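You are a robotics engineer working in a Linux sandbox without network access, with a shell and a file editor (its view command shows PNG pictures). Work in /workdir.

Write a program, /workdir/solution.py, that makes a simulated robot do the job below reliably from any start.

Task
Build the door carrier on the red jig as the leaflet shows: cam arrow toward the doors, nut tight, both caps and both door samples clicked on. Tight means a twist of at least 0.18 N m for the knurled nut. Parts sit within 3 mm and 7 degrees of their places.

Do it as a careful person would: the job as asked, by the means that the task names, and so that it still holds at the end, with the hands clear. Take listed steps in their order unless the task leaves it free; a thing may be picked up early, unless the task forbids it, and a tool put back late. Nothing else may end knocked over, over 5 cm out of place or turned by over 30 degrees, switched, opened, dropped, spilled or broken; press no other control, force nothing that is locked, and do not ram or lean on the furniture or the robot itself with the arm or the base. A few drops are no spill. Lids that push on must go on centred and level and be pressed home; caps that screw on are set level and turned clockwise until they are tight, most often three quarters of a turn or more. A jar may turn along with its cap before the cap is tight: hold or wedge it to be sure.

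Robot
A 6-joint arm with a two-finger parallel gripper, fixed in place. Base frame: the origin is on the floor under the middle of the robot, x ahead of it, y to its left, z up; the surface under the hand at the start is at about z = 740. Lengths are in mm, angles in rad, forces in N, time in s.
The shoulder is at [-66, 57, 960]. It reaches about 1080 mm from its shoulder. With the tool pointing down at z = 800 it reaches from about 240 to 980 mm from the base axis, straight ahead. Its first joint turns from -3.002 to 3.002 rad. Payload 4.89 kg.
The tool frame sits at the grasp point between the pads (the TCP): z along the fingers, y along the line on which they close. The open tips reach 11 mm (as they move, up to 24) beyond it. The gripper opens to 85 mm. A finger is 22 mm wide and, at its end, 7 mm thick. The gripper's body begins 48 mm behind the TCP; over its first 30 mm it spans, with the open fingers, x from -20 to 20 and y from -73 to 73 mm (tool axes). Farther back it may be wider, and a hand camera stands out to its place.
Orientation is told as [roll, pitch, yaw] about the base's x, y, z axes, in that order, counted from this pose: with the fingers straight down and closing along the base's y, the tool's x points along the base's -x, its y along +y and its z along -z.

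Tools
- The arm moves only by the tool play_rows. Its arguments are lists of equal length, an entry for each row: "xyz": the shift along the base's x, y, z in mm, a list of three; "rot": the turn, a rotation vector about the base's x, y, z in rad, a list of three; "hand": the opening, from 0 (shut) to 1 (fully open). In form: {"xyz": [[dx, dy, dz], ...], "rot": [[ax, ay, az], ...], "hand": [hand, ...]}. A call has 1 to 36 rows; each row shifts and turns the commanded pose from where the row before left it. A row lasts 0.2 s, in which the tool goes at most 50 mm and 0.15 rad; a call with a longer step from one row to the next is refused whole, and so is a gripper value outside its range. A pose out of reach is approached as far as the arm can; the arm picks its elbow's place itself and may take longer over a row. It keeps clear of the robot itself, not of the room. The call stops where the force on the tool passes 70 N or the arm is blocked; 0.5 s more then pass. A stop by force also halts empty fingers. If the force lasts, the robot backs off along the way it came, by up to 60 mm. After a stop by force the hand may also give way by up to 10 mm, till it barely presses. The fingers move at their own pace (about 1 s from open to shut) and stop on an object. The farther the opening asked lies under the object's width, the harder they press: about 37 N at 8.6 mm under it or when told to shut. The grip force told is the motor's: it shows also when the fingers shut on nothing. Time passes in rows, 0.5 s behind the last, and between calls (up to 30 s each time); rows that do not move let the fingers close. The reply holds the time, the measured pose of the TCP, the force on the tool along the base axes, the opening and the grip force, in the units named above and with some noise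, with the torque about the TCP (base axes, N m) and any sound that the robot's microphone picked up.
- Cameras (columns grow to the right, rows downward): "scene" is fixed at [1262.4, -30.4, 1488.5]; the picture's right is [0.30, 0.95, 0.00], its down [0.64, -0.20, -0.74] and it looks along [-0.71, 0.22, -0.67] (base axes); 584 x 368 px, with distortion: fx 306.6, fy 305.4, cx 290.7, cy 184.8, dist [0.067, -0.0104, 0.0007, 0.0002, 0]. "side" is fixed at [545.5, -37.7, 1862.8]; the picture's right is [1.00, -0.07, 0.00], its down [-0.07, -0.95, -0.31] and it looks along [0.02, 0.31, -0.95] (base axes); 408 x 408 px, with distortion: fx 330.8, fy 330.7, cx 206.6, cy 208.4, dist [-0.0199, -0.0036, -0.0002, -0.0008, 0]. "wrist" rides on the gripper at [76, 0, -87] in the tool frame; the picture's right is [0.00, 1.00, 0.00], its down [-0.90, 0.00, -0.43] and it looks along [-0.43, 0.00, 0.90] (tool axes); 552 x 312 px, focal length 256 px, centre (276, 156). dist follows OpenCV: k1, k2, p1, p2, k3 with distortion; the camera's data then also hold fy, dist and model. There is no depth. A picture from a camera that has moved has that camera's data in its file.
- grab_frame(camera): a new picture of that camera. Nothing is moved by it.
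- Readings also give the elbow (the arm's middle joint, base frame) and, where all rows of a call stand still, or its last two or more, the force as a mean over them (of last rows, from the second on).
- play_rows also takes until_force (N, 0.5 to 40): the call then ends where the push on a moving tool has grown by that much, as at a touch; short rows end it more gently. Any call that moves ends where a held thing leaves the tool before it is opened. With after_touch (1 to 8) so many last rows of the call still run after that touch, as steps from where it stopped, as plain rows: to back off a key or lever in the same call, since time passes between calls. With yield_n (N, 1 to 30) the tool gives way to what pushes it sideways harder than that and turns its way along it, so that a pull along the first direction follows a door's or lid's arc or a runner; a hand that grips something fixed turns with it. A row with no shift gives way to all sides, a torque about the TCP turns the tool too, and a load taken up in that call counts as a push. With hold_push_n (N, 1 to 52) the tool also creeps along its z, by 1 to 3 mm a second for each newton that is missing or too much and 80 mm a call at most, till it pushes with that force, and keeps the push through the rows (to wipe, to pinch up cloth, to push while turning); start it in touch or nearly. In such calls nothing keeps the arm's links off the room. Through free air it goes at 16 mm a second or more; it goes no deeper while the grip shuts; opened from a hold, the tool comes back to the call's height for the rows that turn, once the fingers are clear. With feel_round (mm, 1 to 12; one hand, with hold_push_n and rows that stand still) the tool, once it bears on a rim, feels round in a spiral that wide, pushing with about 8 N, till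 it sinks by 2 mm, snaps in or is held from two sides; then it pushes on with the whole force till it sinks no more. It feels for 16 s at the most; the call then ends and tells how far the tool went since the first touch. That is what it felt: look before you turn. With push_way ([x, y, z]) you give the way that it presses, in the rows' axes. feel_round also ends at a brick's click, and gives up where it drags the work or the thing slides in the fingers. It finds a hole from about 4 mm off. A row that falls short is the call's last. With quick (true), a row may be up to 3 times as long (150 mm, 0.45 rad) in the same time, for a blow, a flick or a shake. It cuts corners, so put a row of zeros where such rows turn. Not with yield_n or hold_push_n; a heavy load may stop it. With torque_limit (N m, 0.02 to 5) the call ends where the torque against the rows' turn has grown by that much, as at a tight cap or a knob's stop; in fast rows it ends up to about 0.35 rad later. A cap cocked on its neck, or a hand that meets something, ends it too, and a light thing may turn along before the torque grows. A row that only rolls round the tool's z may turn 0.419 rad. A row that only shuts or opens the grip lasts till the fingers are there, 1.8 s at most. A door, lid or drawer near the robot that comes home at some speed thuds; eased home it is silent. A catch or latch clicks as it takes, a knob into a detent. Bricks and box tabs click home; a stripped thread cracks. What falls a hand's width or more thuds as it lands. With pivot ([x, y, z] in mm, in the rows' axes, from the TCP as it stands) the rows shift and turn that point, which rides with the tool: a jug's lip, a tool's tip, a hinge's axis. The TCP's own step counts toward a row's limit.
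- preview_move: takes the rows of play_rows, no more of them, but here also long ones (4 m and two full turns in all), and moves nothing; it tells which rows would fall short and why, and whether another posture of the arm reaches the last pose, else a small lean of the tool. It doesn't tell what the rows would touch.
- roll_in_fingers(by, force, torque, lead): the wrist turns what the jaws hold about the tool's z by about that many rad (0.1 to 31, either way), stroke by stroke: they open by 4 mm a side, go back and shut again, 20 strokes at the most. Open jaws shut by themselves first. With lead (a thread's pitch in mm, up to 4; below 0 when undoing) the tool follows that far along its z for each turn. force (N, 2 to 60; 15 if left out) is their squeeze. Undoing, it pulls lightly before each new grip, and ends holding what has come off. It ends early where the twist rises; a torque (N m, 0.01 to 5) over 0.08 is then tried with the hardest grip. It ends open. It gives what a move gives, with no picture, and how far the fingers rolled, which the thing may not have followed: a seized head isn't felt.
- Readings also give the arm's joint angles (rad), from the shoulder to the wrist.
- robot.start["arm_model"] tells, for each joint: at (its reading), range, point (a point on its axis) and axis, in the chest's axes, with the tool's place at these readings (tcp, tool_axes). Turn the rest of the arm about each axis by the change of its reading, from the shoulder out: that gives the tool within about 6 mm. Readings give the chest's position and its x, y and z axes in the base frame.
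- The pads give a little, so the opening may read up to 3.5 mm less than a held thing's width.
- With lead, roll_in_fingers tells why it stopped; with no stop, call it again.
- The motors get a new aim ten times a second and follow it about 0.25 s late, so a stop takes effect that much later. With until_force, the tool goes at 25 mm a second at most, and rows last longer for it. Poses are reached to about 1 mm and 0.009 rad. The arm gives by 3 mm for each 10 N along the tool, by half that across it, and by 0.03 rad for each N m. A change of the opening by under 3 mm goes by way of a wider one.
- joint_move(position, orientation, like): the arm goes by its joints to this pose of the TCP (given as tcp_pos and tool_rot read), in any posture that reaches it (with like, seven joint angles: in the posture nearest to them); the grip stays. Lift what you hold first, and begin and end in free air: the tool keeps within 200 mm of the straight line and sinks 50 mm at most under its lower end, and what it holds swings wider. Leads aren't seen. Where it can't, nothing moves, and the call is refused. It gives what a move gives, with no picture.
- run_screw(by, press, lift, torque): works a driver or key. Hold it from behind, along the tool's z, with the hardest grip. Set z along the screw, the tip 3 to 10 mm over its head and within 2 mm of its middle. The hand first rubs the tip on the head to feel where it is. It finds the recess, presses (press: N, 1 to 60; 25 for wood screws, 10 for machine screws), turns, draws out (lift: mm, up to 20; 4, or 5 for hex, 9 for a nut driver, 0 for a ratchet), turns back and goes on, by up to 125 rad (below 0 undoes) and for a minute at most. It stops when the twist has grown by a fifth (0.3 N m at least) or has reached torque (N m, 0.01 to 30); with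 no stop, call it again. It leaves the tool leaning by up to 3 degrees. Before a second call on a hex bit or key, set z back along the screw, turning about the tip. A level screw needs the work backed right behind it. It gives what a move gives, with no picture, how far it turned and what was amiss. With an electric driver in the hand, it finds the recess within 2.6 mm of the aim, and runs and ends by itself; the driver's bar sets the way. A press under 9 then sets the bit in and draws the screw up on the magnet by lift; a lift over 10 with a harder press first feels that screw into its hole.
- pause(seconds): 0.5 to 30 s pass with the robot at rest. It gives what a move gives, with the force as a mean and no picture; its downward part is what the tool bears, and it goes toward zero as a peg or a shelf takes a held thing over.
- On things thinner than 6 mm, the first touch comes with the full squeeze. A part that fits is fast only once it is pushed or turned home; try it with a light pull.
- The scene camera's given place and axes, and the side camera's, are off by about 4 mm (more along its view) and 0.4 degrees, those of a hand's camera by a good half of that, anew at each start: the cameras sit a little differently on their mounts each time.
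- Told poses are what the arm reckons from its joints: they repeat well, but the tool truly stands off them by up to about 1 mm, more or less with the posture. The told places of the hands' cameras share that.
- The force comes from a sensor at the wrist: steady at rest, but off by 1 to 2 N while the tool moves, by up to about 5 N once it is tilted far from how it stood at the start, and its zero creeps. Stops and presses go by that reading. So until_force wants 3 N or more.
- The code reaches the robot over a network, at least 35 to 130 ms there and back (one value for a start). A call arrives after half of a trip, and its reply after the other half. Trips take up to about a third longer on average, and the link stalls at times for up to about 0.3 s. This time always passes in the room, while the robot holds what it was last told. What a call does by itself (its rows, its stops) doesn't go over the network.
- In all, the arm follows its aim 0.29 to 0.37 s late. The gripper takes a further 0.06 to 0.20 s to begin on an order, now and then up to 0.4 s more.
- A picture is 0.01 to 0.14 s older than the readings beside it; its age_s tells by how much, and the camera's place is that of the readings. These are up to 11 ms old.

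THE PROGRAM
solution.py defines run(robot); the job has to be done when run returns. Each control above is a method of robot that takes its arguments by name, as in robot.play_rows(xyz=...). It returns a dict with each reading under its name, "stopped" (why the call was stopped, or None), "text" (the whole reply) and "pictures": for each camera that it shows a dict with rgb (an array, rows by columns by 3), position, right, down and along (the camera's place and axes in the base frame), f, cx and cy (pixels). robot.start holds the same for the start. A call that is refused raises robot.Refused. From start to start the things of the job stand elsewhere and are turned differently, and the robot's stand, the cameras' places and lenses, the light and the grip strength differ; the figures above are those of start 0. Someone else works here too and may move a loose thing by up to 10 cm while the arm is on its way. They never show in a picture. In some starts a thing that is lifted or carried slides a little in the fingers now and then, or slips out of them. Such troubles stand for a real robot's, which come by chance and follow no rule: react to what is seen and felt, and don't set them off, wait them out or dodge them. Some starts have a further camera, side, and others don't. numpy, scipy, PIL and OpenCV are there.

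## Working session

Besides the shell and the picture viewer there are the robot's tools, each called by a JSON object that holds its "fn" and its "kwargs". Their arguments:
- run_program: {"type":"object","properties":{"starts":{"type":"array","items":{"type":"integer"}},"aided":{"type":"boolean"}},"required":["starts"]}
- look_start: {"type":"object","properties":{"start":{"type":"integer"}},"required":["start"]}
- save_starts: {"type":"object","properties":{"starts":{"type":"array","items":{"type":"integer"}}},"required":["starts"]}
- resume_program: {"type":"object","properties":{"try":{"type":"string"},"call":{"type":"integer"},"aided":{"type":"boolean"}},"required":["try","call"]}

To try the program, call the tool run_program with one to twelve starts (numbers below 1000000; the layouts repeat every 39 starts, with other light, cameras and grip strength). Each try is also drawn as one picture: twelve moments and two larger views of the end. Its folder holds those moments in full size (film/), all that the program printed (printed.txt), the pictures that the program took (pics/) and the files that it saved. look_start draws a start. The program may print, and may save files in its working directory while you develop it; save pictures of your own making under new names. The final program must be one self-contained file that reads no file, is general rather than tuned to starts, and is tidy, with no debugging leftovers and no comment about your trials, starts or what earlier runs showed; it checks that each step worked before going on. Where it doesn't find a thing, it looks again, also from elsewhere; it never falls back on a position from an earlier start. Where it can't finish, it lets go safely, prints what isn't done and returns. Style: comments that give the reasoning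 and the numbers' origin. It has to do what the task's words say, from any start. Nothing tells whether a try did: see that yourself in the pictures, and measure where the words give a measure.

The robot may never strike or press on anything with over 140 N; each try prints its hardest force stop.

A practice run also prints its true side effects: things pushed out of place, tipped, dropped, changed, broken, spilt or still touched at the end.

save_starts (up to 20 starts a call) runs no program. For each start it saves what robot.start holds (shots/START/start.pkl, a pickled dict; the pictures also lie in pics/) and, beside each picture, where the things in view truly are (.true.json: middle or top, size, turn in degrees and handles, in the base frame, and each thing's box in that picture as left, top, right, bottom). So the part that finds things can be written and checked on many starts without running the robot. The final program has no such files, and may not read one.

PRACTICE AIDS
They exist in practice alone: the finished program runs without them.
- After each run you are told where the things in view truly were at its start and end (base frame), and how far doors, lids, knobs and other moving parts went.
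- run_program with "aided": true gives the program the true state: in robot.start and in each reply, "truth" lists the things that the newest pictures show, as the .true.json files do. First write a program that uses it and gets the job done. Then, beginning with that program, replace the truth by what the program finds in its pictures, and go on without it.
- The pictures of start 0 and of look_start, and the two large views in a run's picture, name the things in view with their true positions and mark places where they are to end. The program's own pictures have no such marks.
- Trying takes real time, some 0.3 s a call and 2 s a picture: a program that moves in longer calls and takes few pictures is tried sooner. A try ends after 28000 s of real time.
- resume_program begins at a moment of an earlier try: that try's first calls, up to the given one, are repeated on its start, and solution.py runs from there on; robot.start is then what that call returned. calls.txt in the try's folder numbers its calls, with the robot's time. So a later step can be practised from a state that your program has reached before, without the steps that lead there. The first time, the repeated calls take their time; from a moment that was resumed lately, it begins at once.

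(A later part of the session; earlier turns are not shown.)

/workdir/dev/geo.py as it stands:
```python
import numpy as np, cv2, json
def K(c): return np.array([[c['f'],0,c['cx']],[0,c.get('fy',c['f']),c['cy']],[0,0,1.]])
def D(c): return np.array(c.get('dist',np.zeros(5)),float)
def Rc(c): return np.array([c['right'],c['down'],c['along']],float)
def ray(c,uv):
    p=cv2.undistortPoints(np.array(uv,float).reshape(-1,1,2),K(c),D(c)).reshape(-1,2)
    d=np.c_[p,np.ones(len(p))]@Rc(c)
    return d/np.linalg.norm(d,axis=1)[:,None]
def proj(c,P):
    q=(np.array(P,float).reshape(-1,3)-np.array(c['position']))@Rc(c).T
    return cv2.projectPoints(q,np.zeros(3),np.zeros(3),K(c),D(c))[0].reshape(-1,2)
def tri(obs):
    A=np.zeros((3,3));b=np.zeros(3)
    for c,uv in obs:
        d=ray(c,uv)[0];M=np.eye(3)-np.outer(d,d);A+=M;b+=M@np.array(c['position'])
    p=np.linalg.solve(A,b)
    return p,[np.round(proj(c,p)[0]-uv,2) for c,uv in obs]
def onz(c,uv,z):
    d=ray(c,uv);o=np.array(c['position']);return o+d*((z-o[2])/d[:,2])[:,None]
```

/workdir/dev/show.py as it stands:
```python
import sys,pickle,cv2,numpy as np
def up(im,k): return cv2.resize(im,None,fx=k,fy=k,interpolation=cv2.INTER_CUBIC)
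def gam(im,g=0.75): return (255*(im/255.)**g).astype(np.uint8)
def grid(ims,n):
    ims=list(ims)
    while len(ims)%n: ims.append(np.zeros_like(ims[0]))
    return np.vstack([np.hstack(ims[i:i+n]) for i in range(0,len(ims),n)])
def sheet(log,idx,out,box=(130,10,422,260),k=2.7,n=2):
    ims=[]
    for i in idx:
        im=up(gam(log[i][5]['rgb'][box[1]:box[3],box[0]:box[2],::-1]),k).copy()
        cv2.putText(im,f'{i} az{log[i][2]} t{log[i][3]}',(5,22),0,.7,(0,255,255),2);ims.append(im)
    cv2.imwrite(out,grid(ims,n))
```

```bash
cd /workdir/dev; head -22 ../runs/006_start7/printed.txt; python3 -c "
from show import *; from geo import *
log=pickle.load(open('../runs/006_start7/log.pkl','rb'))
ims=[]
for c,w,p,R,o in log:
    im=c['rgb'][:,:,::-1].copy();u0=142
    im=up(gam(im[0:300,u0:u0+300],.55),1.6).copy()
    for z in range(-240,30,10):
      for x in range(-120,130,10):
        for P in ([x,0,z] if w is None else None,[0,x,z] if w is not None else None):
          if P is None: continue
          uv=(proj(c,p+R@np.array(P,float))[0]-[u0,0]+.5)*1.6-.5
          cv2.circle(im,(int(round(uv[0])),int(round(uv[1]))),0 if (x%50 or z%50) else 2,(0,255,255) if x and z else (0,0,255),-1)
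    ims.append(im)
cv2.imwrite('../v/a.png',grid(ims,4))
cv2.imwrite('../v/b.png',grid([up(gam(l[1]['rgb'][:,:,::-1],.55),1.5) for l in log[:4]],2))
"
```

```text
[ 584.737 -198.488 1302.89 ]
1 85.3 8.6 0.1
0.55 47.3 10.3 0.0
0.25 21.3 12.6 0.1
0 0.0 14.0 32.6
1 84.8 19.3 0.0
0.55 46.8 20.8 0.1
0.25 20.8 22.3 0.1
0 0.0 23.7 35.4
[0, 0, 0] [559.7 251.1 800.5] [-0.001, -0.002, 0.001] [0.1, 0.0, 0.2] 32.2
[0, 0, 0] [559.7 251.1 800.5] [-0.001, -0.002, 0.001] [0.3, 0.0, 0.0] 33.1
[0.3, 0, 0] [559.7 251.1 800.5] [-0.001, -0.002, 0.001] [0.2, 0.0, 0.1] 34.0
[0.3, 0, 0] [559.7 251.1 800.5] [-0.001, -0.002, 0.001] [0.5, -0.1, 0.4] 34.9
[0, 0.3, 0] [559.7 251.1 800.5] [-0.001, -0.002, 0.001] [0.4, 0.0, 0.2] 35.7
[0, 0.3, 0] [559.7 251.1 800.5] [-0.001, -0.002, 0.001] [0.5, 0.1, 0.1] 36.6
[0, 0, -0.3] [559.7 251.1 800.5] [-0.001, -0.002, 0.001] [0.2, 0.0, 0.3] 37.5
[0, 0, -0.3] [559.8 251.1 799.5] [-0.001, -0.002, 0.001] [0.2, 0.1, 0.6] 38.4
[-5, 0, 0] [555.4 251.2 799.6] [-0.001, -0.002, 0.001] [0.5, 0.0, 0.0] 39.2
[0, 0, 0] [555.4 251.2 799.5] [-0.001, -0.002, 0.001] [0.6, -0.1, 0.1] 40.1
[5, 0, 0] [560.  251.4 799.4] [-0.001, -0.002, 0.001] [0.4, 0.1, 0.1] 41.0
[0, 0, 0] [560.  251.4 799.5] [-0.001, -0.002, 0.001] [0.4, 0.0, 0.2] 41.9
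0 0.0 [559.5 249.9 764. ] [0.9, -0.4, 0.6] stopped in row 11: the force on the tool changed by as much as was asked; the commanded pose now lies on the row's line, as far along as the tool got 46.3
```

View /workdir/v/a.png

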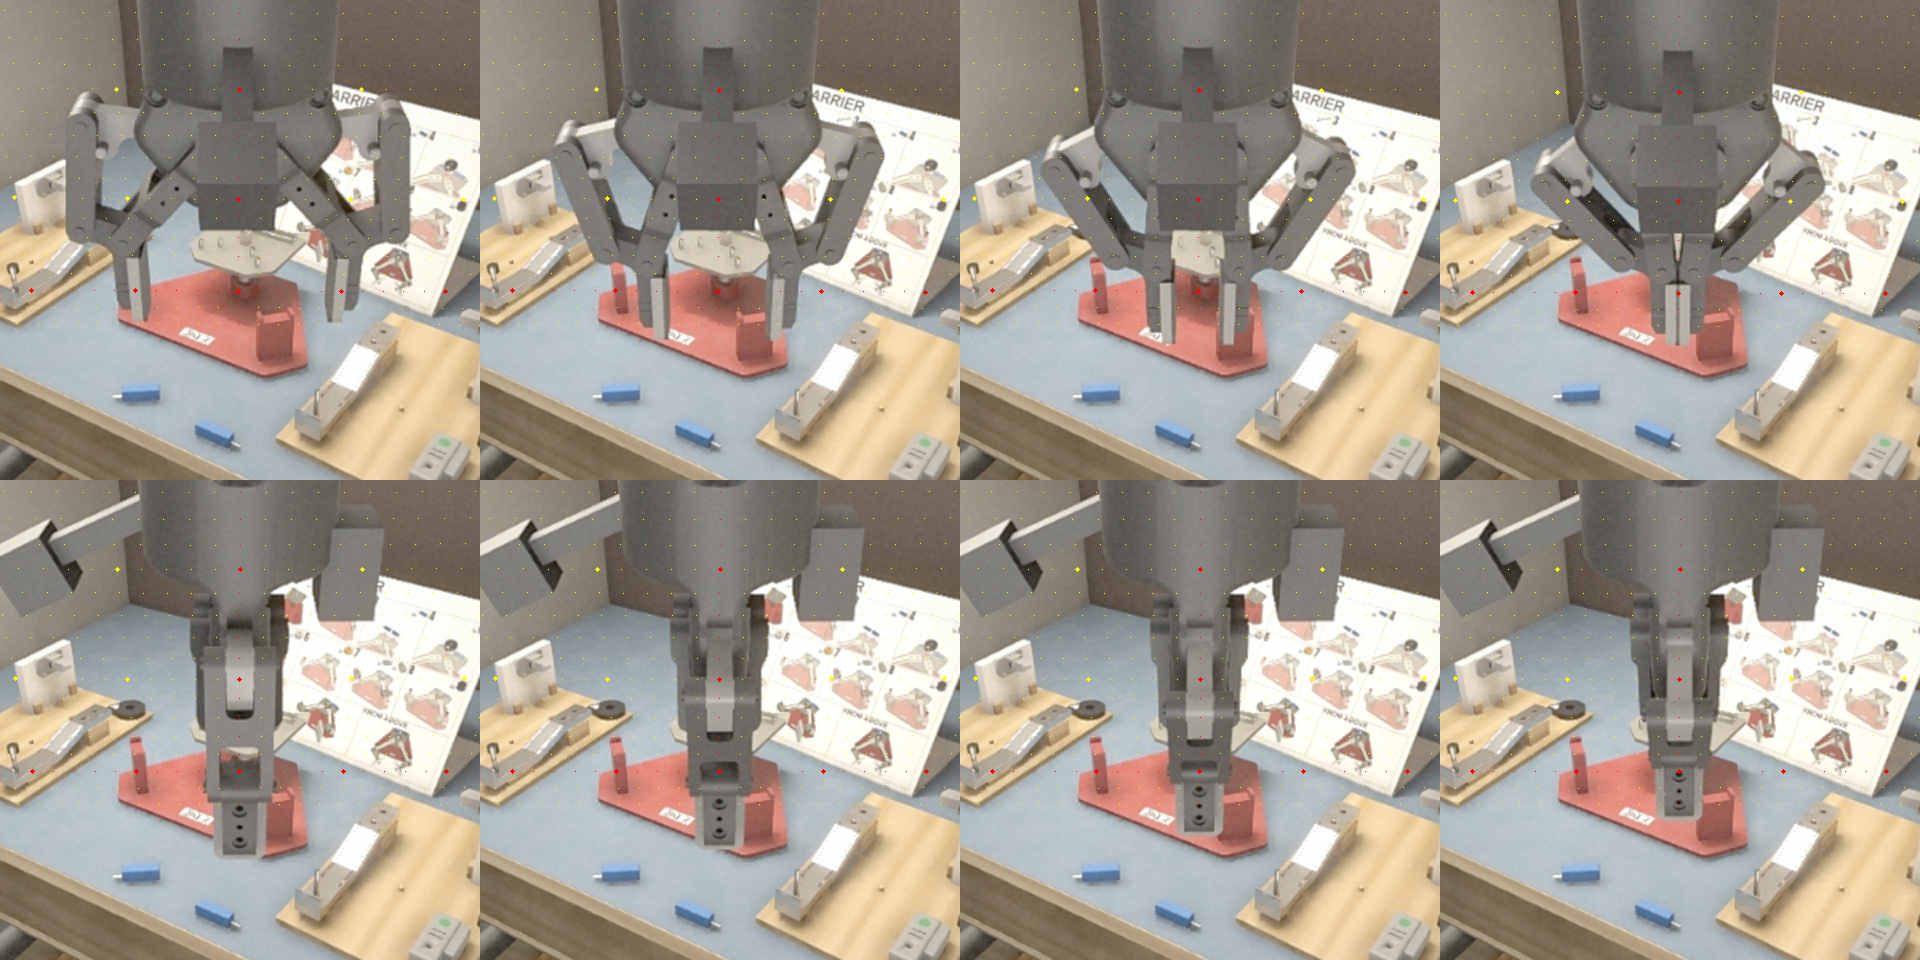

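View /workdir/v/b.png

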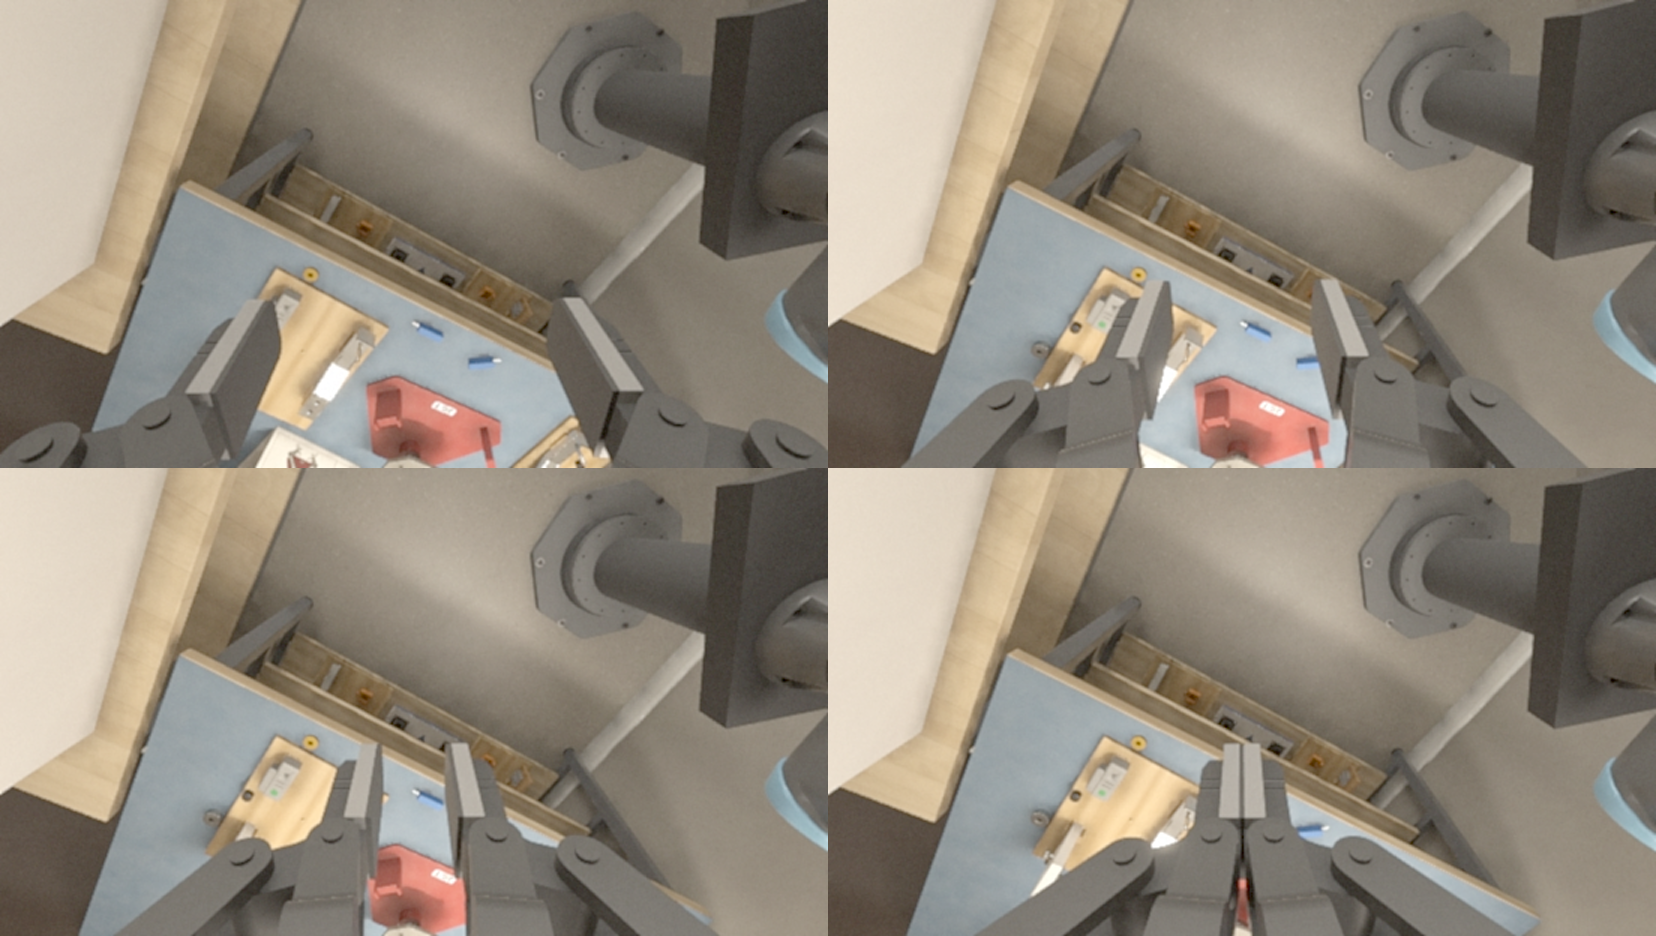

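```bash
cd /workdir/dev; cat > t1.py <<'E'
from geo import *; import pickle
np.set_printoptions(precision=1,suppress=True)
log=pickle.load(open('../runs/004_start0/log.pkl','rb'))
def px(i,x,y,off,box,k): return (log[i][5],(np.array([x,y])-off+.5)/k-.5+box)
A=lambda i,x,y: px(i,x,y,{0:(0,0),1:(830,0),3:(0,700),7:(830,700),11:(0,0),12:(830,0),14:(0,700),15:(830,700)}[i],(110,0),2.5)
def loc(p,o,yaw):
    c,s=np.cos(np.radians(yaw)),np.sin(np.radians(yaw));d=p-o;return np.array([c*d[0]+s*d[1],-s*d[0]+c*d[1],d[2]])
J=lambda p: loc(p,np.array([587,389,740]),-45)
def T(n,*o,f=J): p,e=tri(o);print(n,f(p),np.abs(e).max())
T('plate',A(1,1078,146),A(3,155,826),A(0,315,351));T('plate',A(1,1405,145),A(3,657,824),A(0,518,351))
T('plate',A(1,1509,250),A(3,757,952));T('plate',A(1,975,256),A(3,64,958))
T('plate back',A(12,974,113),A(0,572,633),A(7,855,795));
T('pin',A(1,1044,222),A(3,150,993));T('pin',A(1,1128,303),A(3,282,1060));T('pin',A(1,1353,302),A(3,539,1058));T('pin',A(1,1436,218),A(3,668,990),A(7,1483,970))
T('boss',A(1,1213,392),A(3,384,1136));T('boss',A(1,1268,392),A(3,440,1136))
T('stud',A(3,411,1208),A(12,1245,413),A(11,436,497))
T('slot',A(12,1010,140),A(0,550,630),A(7,905,880));T('slot',A(12,1012,228),A(0,548,588),A(7,1026,884));T('slot',A(12,1508,185),A(0,282,630),A(11,755,185))
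T('slotin',A(12,1230,172),A(1,1270,612));T('slotin',A(12,1228,234),A(1,1270,556))
T('base',A(0,650,175),A(14,425,917),A(15,1262,797));T('base',A(14,553,1095),A(15,1382,970));
for n,o in [('base back',A(15,1125,1235)),('label',A(0,370,202)),('label',A(0,461,238)),('post',A(15,1180,882)),('post',A(15,1143,912)),('post',A(15,1300,975))]:
    print(n,J(onz(o[0],o[1],748)[0]))
T('post',A(14,350,955),A(15,1180,1070));T('post',A(14,292,1012),A(15,1135,1130));T('post ear',A(14,503,1105),A(15,1318,1175));T('post ear',A(14,442,1165),A(15,1265,1205));T('post ear',A(14,325,925),A(15,1165,1090))
B=lambda i,x,y: px(i,x,y,{17:(0,0),18:(880,0),19:(0,475),20:(880,475),25:(0,950),26:(880,950)}[i],(100,60),2.5)
f=lambda p: loc(p,np.array([685,147,740]),-135)
T('hole',B(17,745,238),B(19,489,717),B(20,1606,734),f=f);T('hole',B(17,644,238),B(19,353,718),B(20,1512,734),f=f)
T('end',B(17,813,179),B(19,581,637),B(20,1687,693),f=f);T('end',B(17,813,299),B(19,581,797),B(20,1647,768),f=f);T('endlow',B(19,578,650),B(20,1675,669),f=f)
T('knee',B(17,584,179),B(19,270,637),B(20,1463,690),f=f);T('knee',B(17,382,187),B(18,1557,171),B(20,1267,648),f=f)
T('pin top',B(18,1255,245),B(20,1016,788),B(25,440,1262),B(17,88,243),f=f);T('pin foot',B(18,1272,245),B(20,1060,688),B(17,165,243),f=f)
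T('flange',B(18,1172,167),B(20,958,686),B(25,513,1128),B(17,64,185),f=f);T('flange',B(18,1188,167),B(20,968,686),B(17,76,185),f=f);T('flange foot',B(18,1208,174),B(20,996,647),B(17,114,188),f=f)
T('board',B(17,90,149),B(18,1151,125),B(20,941,565),f=f);T('peg',B(17,458,440),B(20,1336,776),B(25,254,1368),f=f)
for n,o,z in [('blk',B(20,1478,640),784),('blk',B(20,1630,640),784),('blk',B(20,1472,604),752),('blk',B(20,1612,604),752),('blk',B(20,1068,604),752),('blk',B(20,1208,604),752)]: print(n,f(onz(o[0],o[1],z)[0]))
C=lambda i,x,y: px(i,x,y,(((i-27)%4)*486,((i-27)//4)*405),(186,80),2.7)
f=lambda p: loc(p,np.array([746,-10,740]),45)
T('dot',C(27,271,343),C(28,755,316),C(29,1078,250),C(30,1579,264),C(31,373,581),C(32,850,625),C(33,1175,483),C(34,1660,556),f=f)
T('hole',C(27,270,101),C(28,761,165),C(29,1319,247),C(30,1793,264),C(31,132,583),C(32,619,623),C(33,1176,723),f=f)
for n,o,z in [('c',C(31,24,502),777),('c',C(31,460,666),777),('s',C(31,157,733),771),('s',C(31,443,733),771),('d',C(31,336,581),779),('d',C(31,411,581),779),('w',C(31,206,538),779),('w',C(31,237,628),779),('w',C(31,254,538),779),('w',C(31,286,628),779)]: print(n,f(onz(o[0],o[1],z)[0]))
E_=lambda i,x,y: px(i,x,y,{35:(0,0),36:(600,0),38:(1200,0),39:(0,550),40:(600,550),42:(1200,550)}[i],(156,40),2.5)
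f=lambda p: loc(p,np.array([872,147,740]),45)
T('top',E_(39,397,575),E_(40,1022,686),f=f);T('top',E_(39,477,575),E_(40,1120,688),f=f);T('top',E_(36,668,408),E_(38,1368,137),f=f)
T('tip',E_(35,272,176),E_(36,866,248),E_(39,178,870),E_(40,782,895),f=f);T('tongue',E_(35,251,199),E_(36,850,274),E_(39,203,890),E_(40,806,917),f=f)
T('block',E_(35,241,284),E_(36,845,345),E_(39,288,902),E_(40,886,933),f=f);T('block',E_(35,349,284),E_(36,946,345),E_(39,288,793),E_(40,886,863),f=f);T('blocklow',E_(40,886,804),E_(39,295,803),f=f)
T('screw',E_(35,295,341),E_(36,895,381),E_(39,343,847),E_(40,937,908),f=f)
T('rest',E_(35,146,331),E_(36,744,200),f=f);T('rest',E_(35,194,331),E_(36,790,200),f=f);T('knob',E_(42,1497,578),E_(39,490,846),f=f)
E
python3 t1.py
```

```text
plate [ 46.9 -24.6 100.1] 1.16
plate [-44.2 -24.7  99.9] 2.32
plate [-73.6   5.1 100.7] 0.12
plate [ 76.7   6.6 100.7] 0.47
plate back [-53.7 141.9  36. ] 87.82
pin [ 52.3   1.3 116.4] 0.34
pin [ 30.3  22.2 116.9] 0.49
pin [-27.3  21.8 116.5] 0.28
pin [-35.2  -8.8  92.3] 54.99
boss [  8.2  44.9 122.8] 0.4
boss [ -5.5  44.9 122.8] 0.62
stud [  0.4  49.6 139.8] 1.47
slot [-57.4 139.   31.4] 52.88
slot [-60.  107.7  27.3] 49.92
slot [ 58.9 138.3  33.6] 53.11
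slotin [ -7.3 102.1 114.1] 2.34
slotin [ -7.   87.4 114.6] 1.73
base [-128.7 -114.    10.4] 1.1
base [-168.   -57.9    7.9] 0.27
base back [-59.1 122.5   8. ]
label [ 27.4 -99.6   8. ]
label [-24.6 -79.7   8. ]
post [-105.5  -89.5    8. ]
post [-93.8 -79.6   8. ]
post [-141.6  -55.9    8. ]
post [-110.7  -87.6   77.7] 0.86
post [-100.   -75.    84.4] 0.73
post ear [-141.9  -56.6   84.4] 0.38
post ear [-129.4  -45.    86.1] 0.29
post ear [-107.7  -91.4   86.6] 0.96
hole [-91.2   0.8  58.2] 1.26
hole [-60.9   0.9  58.4] 1.03
end [-111.6  -16.8   57.3] 0.67
end [-111.9   19.1   56.9] 1.19
endlow [-113.5  -15.2   43.9] 0.19
knee [-42.6 -17.1  57.4] 1.67
knee [ 19.  -16.8  36.5] 0.42
pin top [91.5  1.  82.8] 1.39
pin foot [92.1  1.7 36.4] 0.85
flange [112.4 -16.4  57.2] 1.77
flange [110.  -16.2  55.5] 1.33
flange foot [108.5 -16.6  36.5] 0.55
board [129.4 -33.2  13.2] 1.0
peg [-6.3 73.2 17.2] 0.78
blk [-48.  -26.7  44. ]
blk [-95.1 -27.   44. ]
blk [-52.7 -17.8  12. ]
blk [-102.4  -18.1   12. ]
blk [ 91.9 -16.9  12. ]
blk [ 41.6 -17.2  12. ]
dot [24.8  6.2 41. ] 2.89
hole [-20.6   5.9  40.4] 3.06
c [-42.6  20.6  37. ]
c [ 41.  -11.2  37. ]
s [-18.  -24.9  31. ]
s [ 39.4 -25.1  31. ]
d [17.   5.1 39. ]
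d [31.2  5.1 39. ]
w [-7.6 13.3 39. ]
w [-1.8 -3.7 39. ]
w [ 1.5 13.3 39. ]
w [ 7.5 -3.7 39. ]
top [ 58.9  -7.2 111.9] 0.47
top [ 58.8 -24.7 112.3] 0.22
top [-61.3  -9.2 113. ] 2.17
tip [ -7.3  42.5 105. ] 2.92
tongue [-11.7  36.6 107.8] 2.78
block [-13.9  16.7 111.4] 2.25
block [ 10.6  16.5 110.5] 1.82
blocklow [ 9.3 16.8 87.2] 1.51
screw [ -1.8   4.2 112.9] 2.73
rest [-54.2  -0.3  32.7] 0.15
rest [-38.   -0.3  32.7] 0.38
knob [ -0.7 -43.2  60.9] 2.29
```

```bash
mkdir -p /workdir/src; cd /workdir/src; df -h /workdir | tail -1; cat > a_geometry.py <<'E'
import itertools

import cv2
import numpy as np
from scipy import ndimage
from scipy.spatial.transform import Rotation

cv2.setNumThreads(1)


# ======================================================================================
# Poses (4 x 4 matrices, mm) and shapes
# ======================================================================================

X, Y, Z = np.eye(3)
rad = np.radians


def unit(v):
    return v / np.maximum(np.linalg.norm(v, axis=-1, keepdims=True), 1e-9)


def pose(at=(0, 0, 0), turn=(0, 0, 0)):
    """A pose from a position and a rotation vector or matrix."""
    T = np.eye(4)
    turn = np.asarray(turn, float)
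    T[:3, :3] = turn if turn.ndim == 2 else cv2.Rodrigues(turn)[0]
    T[:3, 3] = at
    return T


def flat(x, y, z, yaw=0.0):
    return pose((x, y, z), Z * yaw)


def inv(T):
    return pose(-T[:3, :3].T @ T[:3, 3], T[:3, :3].T)


def apply(T, points):
    return np.asarray(points, float) @ T[:3, :3].T + T[:3, 3]


def shifted(T, by):
    return pose(T[:3, 3] + by, T[:3, :3])


def rotvec(R):
    return Rotation.from_matrix(R[:3, :3]).as_rotvec()


def yaw_of(T):
    return np.arctan2(T[1, 0], T[0, 0])


def tilt_of(T):
    return np.arccos(np.clip(T[2, 2], -1, 1))


def wrap(angle):
    return (angle + np.pi) % (2 * np.pi) - np.pi


def turn_between(a, b):
    """The shortest rotation (as a vector) that takes direction a to direction b."""
    axis = np.cross(a, b)
    if np.linalg.norm(axis) < 1e-6:
        axis = np.cross(a, X if abs(a[0]) < 0.9 else Y)
    return unit(axis) * np.arccos(np.clip(np.dot(a, b), -1, 1))


def ring(outline, z):
    return np.c_[outline, np.full(len(outline), float(z))]


def circle(r, x=0.0, y=0.0, n=24):
    a = np.arange(n) * 2 * np.pi / n
    return np.c_[x + r * np.cos(a), y + r * np.sin(a)]


def rect(x0, x1, y0, y1):
    return np.array([(x0, y0), (x1, y0), (x1, y1), (x0, y1)], float)


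def mirrored(right_half):
    half = np.array(right_half, float)
    return np.r_[half, half[::-1] * (-1, 1)]


def prism(outline, z0, z1):
    """A convex solid is kept as its two end rings, corner by corner."""
    return np.array([ring(outline, z0), ring(outline, z1)])


def box(x0, x1, y0, y1, z0, z1):
    return prism(rect(x0, x1, y0, y1), z0, z1)


def faces(solid):
    """Outward normals and offsets of a solid's side faces, then of its two ends."""
    low, high = solid
    middle = solid.mean(axis=(0, 1))
    side = np.cross(np.roll(high, -1, 0) - low, high - np.roll(low, -1, 0))
    end = np.cross(low - low.mean(0), np.roll(low, -1, 0) - low.mean(0)).sum(0)
    normals = unit(np.r_[side, [end, end]])
    points = np.r_[low, [low[0], high[0]]]
    normals *= np.sign(((points - middle) * normals).sum(1))[:, None]
    return normals, (normals * points).sum(1)


def hidden(eye, points, normals, offsets):
    """Which points a convex solid hides from the eye (clipping of the lines of sight)."""
    room = offsets - 0.15 - points @ normals.T
    rate = (eye - points) @ normals.T
    t = room / np.where(np.abs(rate) < 1e-9, 1e-9, rate)
    enter = np.where(rate < 0, t, 0).max(1)
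    leave = np.where(rate >= 0, t, 1).min(1)
    return enter < leave


class Shape:
    """Convex solids plus flat marks (hole rims, labels), sampled along their edges.

    Solids in `bulk` hide things and stand in the way, but their edges are not matched.
    A mark is (closed outline, normal of the face it lies on).
    """

    def __init__(self, solids, marks=(), bulk=(), step=2.5):
        self.solids = list(solids) + list(bulk)
        self.faces = [faces(s) for s in self.solids]
        self.corners = np.concatenate([s.reshape(-1, 3) for s in self.solids])
        self.middle = (self.corners.min(0) + self.corners.max(0)) / 2
        self.radius = np.linalg.norm(self.corners - self.middle, axis=1).max()
        rows = []
        for k, (low, high) in enumerate(solids):
            normals, n, edges = self.faces[k][0], len(low), []
            for i in range(n):
                j = (i + 1) % n
                edges += [(low[i], low[j], normals[i], normals[n]),
                          (high[i], high[j], normals[i], normals[n + 1]),
                          (low[j], high[j], normals[i], normals[j])]
            samples = self._sample(edges, step)
            for other, (normals, offsets) in enumerate(self.faces):
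                if other != k:  # a joint between two solids shows no edge
                    samples = samples[(samples[:, :3] @ normals.T - offsets).max(1) > 0.3]
            rows.append(samples)
        for outline, normal in marks:
            edges = [(a, b, normal, normal) for a, b in zip(outline, np.roll(outline, -1, 0))]
            rows.append(np.c_[self._sample(edges, step / 2)[:, :12], ][:, :12])
        self.marked = np.concatenate([np.full(len(r), k >= len(solids)) for k, r in enumerate(rows)])
        self.points, self.along, self.side_a, self.side_b = np.split(np.concatenate(rows), 4, axis=1)
        # Facets of a round side show an edge only where they form the outline.
        self.smooth = ((self.side_a * self.side_b).sum(1) > 0.9) & ~self.marked
        self.skin = np.concatenate([self._skin(s) for s in self.solids])

    @staticmethod
    def _sample(edges, step):
        rows = []
        for a, b, side_a, side_b in edges:
            n = int(np.linalg.norm(b - a) / step + 0.73) or 1
            points = a + np.outer((np.arange(n) + 0.5) / n, b - a)
            rows.append(np.c_[points, np.tile(np.r_[unit(b - a), side_a, side_b], (n, 1))])
        return np.concatenate(rows)

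    @staticmethod
    def _skin(solid, step=6.0):
        """Points on the surface, close enough that no finger fits between them."""
        low, high = solid
        lines = []
        for t in np.linspace(0, 1, int(np.linalg.norm(high - low, axis=1).max() / step) + 2):
            loop = low + t * (high - low)
            middle = loop.mean(0)
            inward = int(np.linalg.norm(loop - middle, axis=1).max() / step) + 1 if t in (0, 1) else 1
            for k in range(inward):
                a = loop + (middle - loop) * k / inward
                for p, q in zip(a, np.roll(a, -1, 0)):
                    lines.append(np.linspace(p, q, int(np.linalg.norm(q - p) / step) + 1, endpoint=False))
        points = np.concatenate(lines)
        return points[np.unique(np.round(points / 3), axis=0, return_index=True)[1]]

    def hides(self, T, eye, points):
        """Which points (base frame) this shape, standing at T, hides from the eye."""
        back = inv(T)
        eye, points = apply(back, eye), apply(back, points)
        sight = unit(points - eye)
        near = np.flatnonzero(np.linalg.norm(np.cross(self.middle - eye, sight), axis=1) < self.radius)
        out = np.zeros(len(points), bool)
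        for normals, offsets in self.faces if len(near) else ():
            out[near] |= hidden(eye, points[near], normals, offsets)
        return out

    def visible(self, T, eye):
        """Indices of the edge samples that can show from the eye."""
        sight = unit(apply(inv(T), eye) - self.points)
        a, b = (sight * self.side_a).sum(1), (sight * self.side_b).sum(1)
        index = np.flatnonzero(np.where(self.smooth, a * b < 0, np.maximum(a, b) > 0.05))
        return index[~self.hides(T, eye, apply(T, self.points[index]))]

    def depth_inside(self, points):
        """How deep points (own frame) lie inside the shape; below zero they are outside."""
        return np.max([(offsets - points @ normals.T).min(1) for normals, offsets in self.faces], axis=0)
E
sed -i 's/rows.append(np.c_\[self._sample(edges, step \/ 2)\[:, :12\], \]\[:, :12\])/rows.append(self._sample(edges, step \/ 2))/' a_geometry.py
cat > c_vision.py <<'E'


# ======================================================================================
# Pictures, and fitting a shape's edges to them
# ======================================================================================

class View:
    """One picture with the pose of its camera (x right, y down, z along the view)."""

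    def __init__(self, picture, mount=None, opening=None):
        self.f, self.centre = picture["f"], np.array([picture["cx"], picture["cy"]])
        rgb = np.ascontiguousarray(picture["rgb"])
        if "dist" in picture:
            lens = np.array([[self.f, 0, picture["cx"]], [0, picture["fy"], picture["cy"]], [0, 0, 1]])
            ideal = np.array([[self.f, 0, picture["cx"]], [0, self.f, picture["cy"]], [0, 0, 1]])
            rgb = cv2.undistort(rgb, lens, np.array(picture["dist"], float), None, ideal)
        self.rgb = rgb
        axes = Rotation.from_matrix(np.array([picture[k] for k in ("right", "down", "along")]).T)
        self.told = pose(picture["position"], axes.as_matrix())
        self.mount = mount  # the hand camera's correction, shared by all of its views
        self.screens = []  # (shape, pose) of what stands before everything else
        if opening is not None:
            self.tool = self.told @ inv(HAND_CAMERA)
            self.screens.append((finger_shape(round(opening)), self.tool))

    @property
    def T(self):
        return self.told if self.mount is None else self.told @ self.mount

    @property
    def eye(self):
        return self.T[:3, 3]

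    def project(self, points):
        q = apply(inv(self.T), points)
        return self.centre + self.f * q[..., :2] / np.maximum(q[..., 2:], 1.0)

    def rays(self, pixels):
        p = (np.asarray(pixels, float) - self.centre) / self.f
        return np.concatenate([p, np.ones_like(p[..., :1])], -1) @ self.T[:3, :3].T

    def on_level(self, pixels, z):
        rays = self.rays(pixels)
        return self.eye + rays * (z - self.eye[2]) / np.minimum(rays[..., 2:], -1e-3)

    def inside(self, pixels, margin=2.0):
        size = np.array(self.rgb.shape[1::-1])
        return ((pixels > margin) & (pixels < size - 1 - margin)).all(-1)

    def sees(self, points, others=()):
        """Which points lie in the picture, behind neither the hand nor the other things."""
        seen = self.inside(self.project(points))
        for shape, T in [*self.screens, *others]:
            if seen.any():
                seen[seen] = ~shape.hides(T, self.eye, points[seen])
        return seen

    def colours(self, pixels):
        p = np.asarray(pixels, np.float32)
        grid = p.reshape(-1, p.shape[-2] if p.ndim > 2 else 1, 2)
        out = cv2.remap(self.rgb.astype(np.float32), grid, None, cv2.INTER_LINEAR, borderMode=cv2.BORDER_REPLICATE)
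        return out.reshape(*p.shape[:-1], 3)

    def mask(self, shape, T):
        """The pixels that a shape covers."""
        out = np.zeros(self.rgb.shape[:2], np.uint8)
        for solid in shape.solids:
            corners = apply(T, solid.reshape(-1, 3))
            if apply(inv(self.T), corners)[:, 2].max() > 5:
                hull = cv2.convexHull(np.clip(self.project(corners), -2e4, 2e4).astype(np.float32))
                cv2.fillConvexPoly(out, np.round(hull * 8).astype(np.int32), 1, shift=3)
        return out > 0


class Edges:
    """A shape's visible edge samples in one view, with the contrast along their normals."""

    STEP = 0.5  # px between the entries of a profile

    def __init__(self, view, shape, T, others, reach):
        index = shape.visible(T, view.eye)
        self.index = index = index[view.sees(apply(T, shape.points[index]), others)]
        self.count = len(index)
        if not self.count:
            return
        self.points = points = apply(T, shape.points[index])
        self.pixels = view.project(points)
        tangent = unit(view.project(points + 0.2 * shape.along[index] @ T[:3, :3].T) - self.pixels)
        self.normal = tangent[:, ::-1] * (1, -1)
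        # pixels along the normal for each mm that a point moves
        q = apply(inv(view.T), points)
        self.gain = (np.c_[self.normal, -(self.normal * q[:, :2]).sum(1) / q[:, 2]]
                     * view.f / q[:, 2:]) @ view.T[:3, :3].T
        self.offsets = np.arange(-np.ceil(reach), np.ceil(reach) + 0.01, self.STEP)
        s = np.r_[self.offsets[0] - [1, 0.5], self.offsets, self.offsets[-1] + [0.5, 1]]
        line = self.pixels[:, None] + s[:, None] * self.normal[:, None]
        left, mid, right = (view.colours(line + k * tangent[:, None]) for k in (-1, 0, 1))
        strip = (left + mid + right) / 3
        across = np.linalg.norm(strip[:, 4:] - strip[:, :-4], axis=2)
        along = np.linalg.norm(ndimage.uniform_filter1d(left - right, 3, axis=1)[:, 2:-2], axis=2)
        self.slope = across
        # Contrast against the local brightness; edges that cross the sample's do not count.
        contrast = np.maximum(across - 0.6 * along, 0) / (strip[:, 2:-2].mean(2) + 25)
        peak = across >= ndimage.maximum_filter1d(across, 5, axis=1)
        peak[:, [0, -1]] = False
        self.strength = peak * contrast ** 2 / (contrast ** 2 + 0.12 ** 2)

    def jacobian(self, origin, axes):
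        """Pixels per mm of shift and per rad of turn about `origin`, along the given axes."""
        return np.c_[self.gain @ axes, np.cross(self.points - origin, self.gain) @ axes]

    def spread(self, width):
        """Profiles in which a peak also counts, for less, up to `width` px beside it."""
        out = self.strength.copy()
        for k in range(1, int(width / self.STEP) + 1):
            fade = 1 - (k * self.STEP / (width + self.STEP)) ** 2
            out[:, k:] = np.maximum(out[:, k:], fade * self.strength[:, :-k])
            out[:, :-k] = np.maximum(out[:, :-k], fade * self.strength[:, k:])
        return out

    def match(self, width):
        """Offset (px) and weight of the best peak near each sample."""
        vote = self.strength / (1 + (self.offsets / width) ** 2) ** 2
        best = np.clip(vote.argmax(1), 1, len(self.offsets) - 2)
        row = np.arange(self.count)
        a, b, c = (self.slope[row, best + k] for k in (-1, 0, 1))
        fine = np.clip(0.5 * (a - c) / np.minimum(a - 2 * b + c, -1e-3), -1, 1)
        return self.offsets[best] + fine * self.STEP, vote[row, best]


class Fit:
    def __init__(self, T, score, count):
        self.T, self.score, self.count = T, score, count


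def nudged(T, delta, origin, axes):
    return pose(origin + axes @ delta[:3], axes @ delta[3:]) @ shifted(T, -origin)


def fit(shape, T, views, sigma, others=(), axes=None, pivot=None, search=True):
    """The pose near T at which the shape's edges lie best on those of the pictures.

    sigma: how far T may be off (three mm, three rad; 0 keeps that freedom fixed), along
    `axes` and about `pivot` (a point of the shape). A coarse vote over many poses comes
    first, so that a neighbouring edge does not catch the fit; least squares follow.
    The score is the share of the visible edges that was found.
    """
    sigma = np.asarray(sigma, float)
    axes = np.eye(3) if axes is None else axes
    pivot = shape.middle if pivot is None else np.asarray(pivot, float)
    dice = np.random.default_rng(0)
    moved = np.zeros(6)

    def edges(reach):
        found = [Edges(v, shape, T, others, reach) for v in views]
        return [e for e in found if e.count]

    doubt = sigma
    while search:
        scale = max(v.f / np.linalg.norm(v.eye - apply(T, pivot)) for v in views)
        reach = 2.5 * scale * np.hypot(doubt[:3].max(), doubt[3:].max() * shape.radius * 0.7)
        if reach < 3:
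            break
        found = edges(min(reach, 40) + 2)
        if not found:
            break
        trials = np.r_[np.zeros((1, 6)), dice.normal(size=(1200, 6))]
        votes = np.zeros(len(trials))
        for e in found:
            some = np.unique(np.linspace(0, e.count - 1, 160).astype(int))
            table = np.pad(e.spread(max(1.0, reach / 6))[some], ((0, 0), (1, 1)))
            shift = e.jacobian(apply(T, pivot), axes)[some] @ (trials * doubt).T
            column = np.clip(np.rint((shift - e.offsets[0]) / e.STEP) + 1, 0, table.shape[1] - 1).astype(int)
            votes += np.take_along_axis(table, column, 1).mean(0) * e.count
        far = (((moved + trials * doubt) / np.maximum(sigma, 1e-9)) ** 2).sum(1)
        best = trials[np.argmax(votes / sum(e.count for e in found) - 0.004 * far)] * doubt
        T, moved, doubt = nudged(T, best, apply(T, pivot), axes), moved + best, doubt / 3
    score = count = 0
    for width in (2.0, 1.5, 1.0, 1.0):
        found = edges(4)
        count = sum(e.count for e in found)
        if count < 8:
            return Fit(T, 0.0, count)
        J = np.concatenate([e.jacobian(apply(T, pivot), axes) for e in found]) * sigma
        offset, weight = np.concatenate([e.match(width) for e in found], axis=1)
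        score = np.concatenate([e.match(1.5)[1] for e in found]).mean()
        # Neighbouring samples err alike, so each is trusted to 1 px only.
        step = np.linalg.solve((J.T * weight) @ J + np.eye(6),
                               J.T @ (weight * offset) - moved / np.maximum(sigma, 1e-9)) * sigma
        T, moved = nudged(T, step, apply(T, pivot), axes), moved + step
    return Fit(T, score, count)
E
cat > b_shapes.py <<'E'


# the hand camera in the tool frame, as the robot's description gives it
HAND_CAMERA = pose((75.6, 0, -87), np.array([(0, 1, 0), (-0.9027, 0, -0.4303), (-0.4303, 0, 0.9027)]).T)


def tip_reach(opening):
    """How far the tips stand beyond the TCP: they ride on links of 57 mm."""
    return np.sqrt(57.05 ** 2 - (opening / 2 - 5.2) ** 2) - 32.6


import functools
@functools.lru_cache(None)
def finger_shape(opening):
    h, tip = opening / 2, tip_reach(opening)
    one = [box(-12, 12, h - 1, h + 8, tip - 38, tip + 1), box(-10, 10, h + 7, h + 15, tip - 38, tip - 4),
           box(-16, 16, h - 1, h + 20, tip - 58, tip - 36), box(-15, 15, h + 15, h + 36, tip - 56, tip - 37),
           np.array([ring(rect(-15, 15, h + 15, h + 36), tip - 45), ring(rect(-15, 15, 45, 75), -70)])]
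    return Shape(one + [s * (1, -1, 1) for s in one], step=50)
E
cd ../dev; cat > lib.py <<'E'
import glob,os,sys,types
def source():
    return ''.join(open(f).read() for f in sorted(glob.glob('/workdir/src/*.py')))
exec(compile(source(),'/workdir/dev/_all.py','exec'),globals())
open('/workdir/dev/_all.py','w').write(source())
np.set_printoptions(precision=2,suppress=True,linewidth=160)
def up(im,k): return cv2.resize(im,None,fx=k,fy=k,interpolation=cv2.INTER_CUBIC)
def gam(im,g=0.75): return (255*(im/255.)**g).astype(np.uint8)
def grid(ims,n):
    ims=list(ims)
    while len(ims)%n: ims.append(np.zeros_like(ims[0]))
    return np.vstack([np.hstack(ims[i:i+n]) for i in range(0,len(ims),n)])
def overlay(view,things,k=3,size=None,at=None,text=None,g=.75):
    im=up(gam(view.rgb[:,:,::-1],g),k).copy();cols=[(0,255,0),(255,0,255),(0,255,255),(255,255,0),(0,0,255)]
    for n,(sh,T) in enumerate(things):
        i=sh.visible(T,view.eye);p=apply(T,sh.points[i]);p=p[view.sees(p,[t for m,t in enumerate(things) if m!=n])]
        for u,v in (view.project(p)+.5)*k-.5:
            cv2.circle(im,(int(round(u)),int(round(v))),1 if k>3.5 else 0,cols[n%5],-1)
            if k<=3.5: im[int(round(v)):int(round(v))+2,int(round(u)):int(round(u))+2]=cols[n%5]
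    if size:
        sh,T=things[0] if things else (None,None)
        c=(view.project(apply(T,sh.middle) if at is None else np.array(at,float))+.5)*k
        im=cv2.getRectSubPix(im,size,(float(np.round(c[0]))+.5,float(np.round(c[1]))+.5))
    if text: cv2.putText(im,text,(3,15),0,.5,(0,255,255),1)
    return im
E
cat > dims.py <<'E'
"""fit dimensions of parametric shapes, poses and the mount to many views"""
from lib import *
def bundle(build,P,free,groups,mount,fitmount=False,iters=8,psig=(3,3,1,0.003,0.003,.05),viewsig=0.4,widths=None):
    """groups: list of [T,views]"""
    P=dict(P)
    for it in range(iters):
        w=max(1.0,3*.75**it) if widths is None else widths[it]
        sh=build(P);dP=[]
        for k in free:
            for eps in (1e-3,-1e-3):
                s2=build({**P,k:P[k]+eps})
                if len(s2.points)==len(sh.points): break
            dP.append((s2.points-sh.points)/eps if len(s2.points)==len(sh.points) else 0*sh.points)
        nv=sum(len(g[1]) for g in groups);n=len(free)+6+6*len(groups)+3*nv
        A=[];b=[];W=[];iv=0
        for gi,(T,views) in enumerate(groups):
            for v in views:
                e=Edges(v,sh,T,(),w*2+2);iv+=1
                if not e.count: continue
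                off,wt=e.match(w);J=np.zeros((e.count,n))
                for j,d in enumerate(dP): J[:,j]=((d[e.index]@T[:3,:3].T)*e.gain).sum(1)
                o=len(free);J[:,o:o+6]=-e.jacobian(v.eye,v.T[:3,:3])
                J[:,o+6+6*gi:o+12+6*gi]=e.jacobian(T[:3,3],np.eye(3))
                o2=o+6+6*len(groups)+3*(iv-1);J[:,o2:o2+3]=e.gain
                A.append(J);b.append(off);W.append(wt)
        A=np.concatenate(A);b=np.concatenate(b);W=np.concatenate(W)
        sig=np.r_[[1.5]*len(free),np.array([2,2,2,.005,.005,.005])*(1 if fitmount else 1e-4),list(psig)*len(groups),[viewsig]*(3*nv)]+1e-7
        As=A*sig;x=np.linalg.solve((As.T*W)@As+np.eye(n),As.T@(W*b))*sig
        for j,k in enumerate(free): P[k]+=x[j]
        o=len(free);mount[:]=mount@pose(x[o:o+3],x[o+3:o+6])
        for gi,g in enumerate(groups): g[0]=nudged(g[0],x[o+6+6*gi:o+12+6*gi],g[0][:3,3],np.eye(3))
        # per-view offsets are folded into the told poses
        iv=0
        for T,views in groups:
            for v in views:
                o2=o+6+6*len(groups)+3*iv;iv+=1
                if it==iters-3: v.told=shifted(v.told,-x[o2:o2+3]);v.off=-x[o2:o2+3]
        if it==iters-3: viewsig=0.05
    print('rms',np.sqrt((W*b*b).sum()/W.sum()),'score',W.mean());print({k:round(float(P[k]),2) for k in free})
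    print('mount',mount[:3,3],np.degrees(rotvec(mount)))
    for g in groups: print('pose',g[0][:3,3],np.degrees(rotvec(g[0])))
    return P
E
cat > fitjig.py <<'E'
from dims import *; import pickle
log=pickle.load(open('../runs/004_start0/log.pkl','rb'))
mount=np.eye(4)
V=[View(l[5],mount,85) for l in log]
for v,l in list(zip(V,log))[:40:8]: print(apply(inv(pose(l[6]['tcp_pos'],Rotation.from_euler('xyz',l[6]['tool_rot']).as_matrix()@np.diag([-1,1,-1]))),v.told[:3,3]))
P=dict(bz=8,bx0=130,by0=-166,bx1=170,by1=-109,bx2=60,by2=68,pz0=92,pz=100,px0=45,py0=-76,px1=75,py1=-46,py2=60,
  p1x=29,p1y=29,p2x=51,p2y=50,pr=4,ptr=2.7,pt=117,pk=112,boss=7,bossz=123,sr=5,sz=139,sx=63,sy0=33,sy1=53,szz=113,ix0=7.5,ix1=59,iy0=36,iy1=51,
  lx=26,ly0=-151,ly1=-131,qr=166,qa=43.5,ql=9,qw=25,qz=72,qe=84,qi=19,qs=0)
def build(P):
    g=types.SimpleNamespace(**P);S=[];M=[]
    S.append(prism(mirrored([(g.bx0,g.by0),(g.bx1,g.by1),(g.bx2,g.by2)]),0,g.bz))
    S.append(prism(mirrored([(g.px0,g.py0),(g.px1,g.py1),(g.px1,g.py2)]),g.pz0,g.pz))
    for s in (-1,1):
        for x,y in ((g.p1x,g.p1y),(g.p2x,g.p2y)):
            S.append(prism(circle(g.pr,s*x,-y,16),g.pz,g.pk));S.append(np.array([ring(circle(g.pr,s*x,-y,16),g.pk),ring(circle(g.ptr,s*x,-y,16),g.pt)]))
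        M.append((ring(rect(s*g.ix0,s*g.ix1,g.iy0,g.iy1),g.szz),Z))
        A=flat(0,0,0,rad(-90+s*(90-g.qa)))
        S.append(apply(A,box(g.qr-g.ql,g.qr+g.ql,-g.qw+s*g.qs,g.qw+s*g.qs,g.bz,g.qz)))
        for t in(-1,1): S.append(apply(A,box(g.qr-g.ql,g.qr+g.ql,t*g.qi+s*g.qs,t*g.qw+s*g.qs,g.qz,g.qe)))
    S+=[box(-g.boss,g.boss,-g.boss,g.boss,g.pz,g.bossz),prism(circle(g.sr,n=16),g.bossz,g.sz),box(-g.sx,g.sx,g.sy0,g.sy1,g.pz,g.szz)]
    M.append((ring(rect(-g.lx,g.lx,g.ly0,g.ly1),g.bz),Z))
    return Shape(S,M)
T=flat(587,389,740,rad(-45))@flat(0,51.5,0)
G=[[T,V[:17]]]
P=bundle(build,P,list(P),G,mount,True,iters=12,psig=(3,3,0,0,0,.05))
print([v.off for v in V[:17]])
pickle.dump(mount,open('mount0.pkl','wb'))
sh=build(P)
cv2.imwrite('../v/a.png',grid([overlay(V[i],[(sh,G[0][0])],2.5)[:700,275:1105] for i in (0,7,12,15)],2))
E
time python3 fitjig.py
```

```text
/dev/vda        252G  1.6G   80G   2% /
[ 75.66  -0.48 -87.13]
[ 75.45   0.03 -87.18]
[ 75.36  -0.34 -87.04]
[ 76.15  -0.18 -87.18]
[ 75.42   0.   -87.04]
rms 0.35942150946631335 score 0.5546276281868148
{'bz': 10.53, 'bx0': 129.72, 'by0': -165.13, 'bx1': 169.76, 'by1': -110.17, 'bx2': 56.68, 'by2': 70.01, 'pz0': 92.45, 'pz': 99.46, 'px0': 44.78, 'py0': -75.35, 'px1': 74.68, 'py1': -45.42, 'py2': 61.28, 'p1x': 28.25, 'p1y': 28.63, 'p2x': 49.51, 'p2y': 49.82, 'pr': 3.96, 'ptr': 2.6, 'pt': 116.84, 'pk': 104.04, 'boss': 6.75, 'bossz': 121.74, 'sr': 4.46, 'sz': 138.23, 'sx': 61.75, 'sy0': 33.5, 'sy1': 55.67, 'szz': 108.09, 'ix0': 7.39, 'ix1': 58.72, 'iy0': 37.1, 'iy1': 51.95, 'lx': 25.54, 'ly0': -150.32, 'ly1': -131.18, 'qr': 164.84, 'qa': 40.85, 'ql': 9.87, 'qw': 25.54, 'qz': 70.18, 'qe': 81.24, 'qi': 21.54, 'qs': -8.44}
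mount [ 1.61 -1.19  2.62] [ 0.08 -0.19  0.24]
pose [622.79 423.98 740.  ] [ -0.    -0.   -45.02]
[array([0.06, 0.23, 0.02]), array([ 0.15,  0.16, -0.08]), array([ 0.03, -0.13,  0.08]), array([-0.04, -0.21, -0.2 ]), array([-0.17,  0.01,  0.21]), array([-0.03,  0.25, -0.17]), array([ 0.12, -0.02, -0.1 ]), array([-0.01, -0.27, -0.21]), array([0.12, 0.22, 0.2 ]), array([ 0.07, -0.31, -0.16]), array([ 0.02,  0.08, -0.03]), array([-0.04, -0.1 , -0.16]), array([ 0.  , -0.08, -0.06]), array([-0.  ,  0.11,  0.13]), array([-0.06,  0.03, -0.1 ]), array([-0.05, -0.01, -0.01]), array([-0.15,  0.03, -0.01])]
real	0m49.636s
user	0m49.269s
sys	0m0.522s
```

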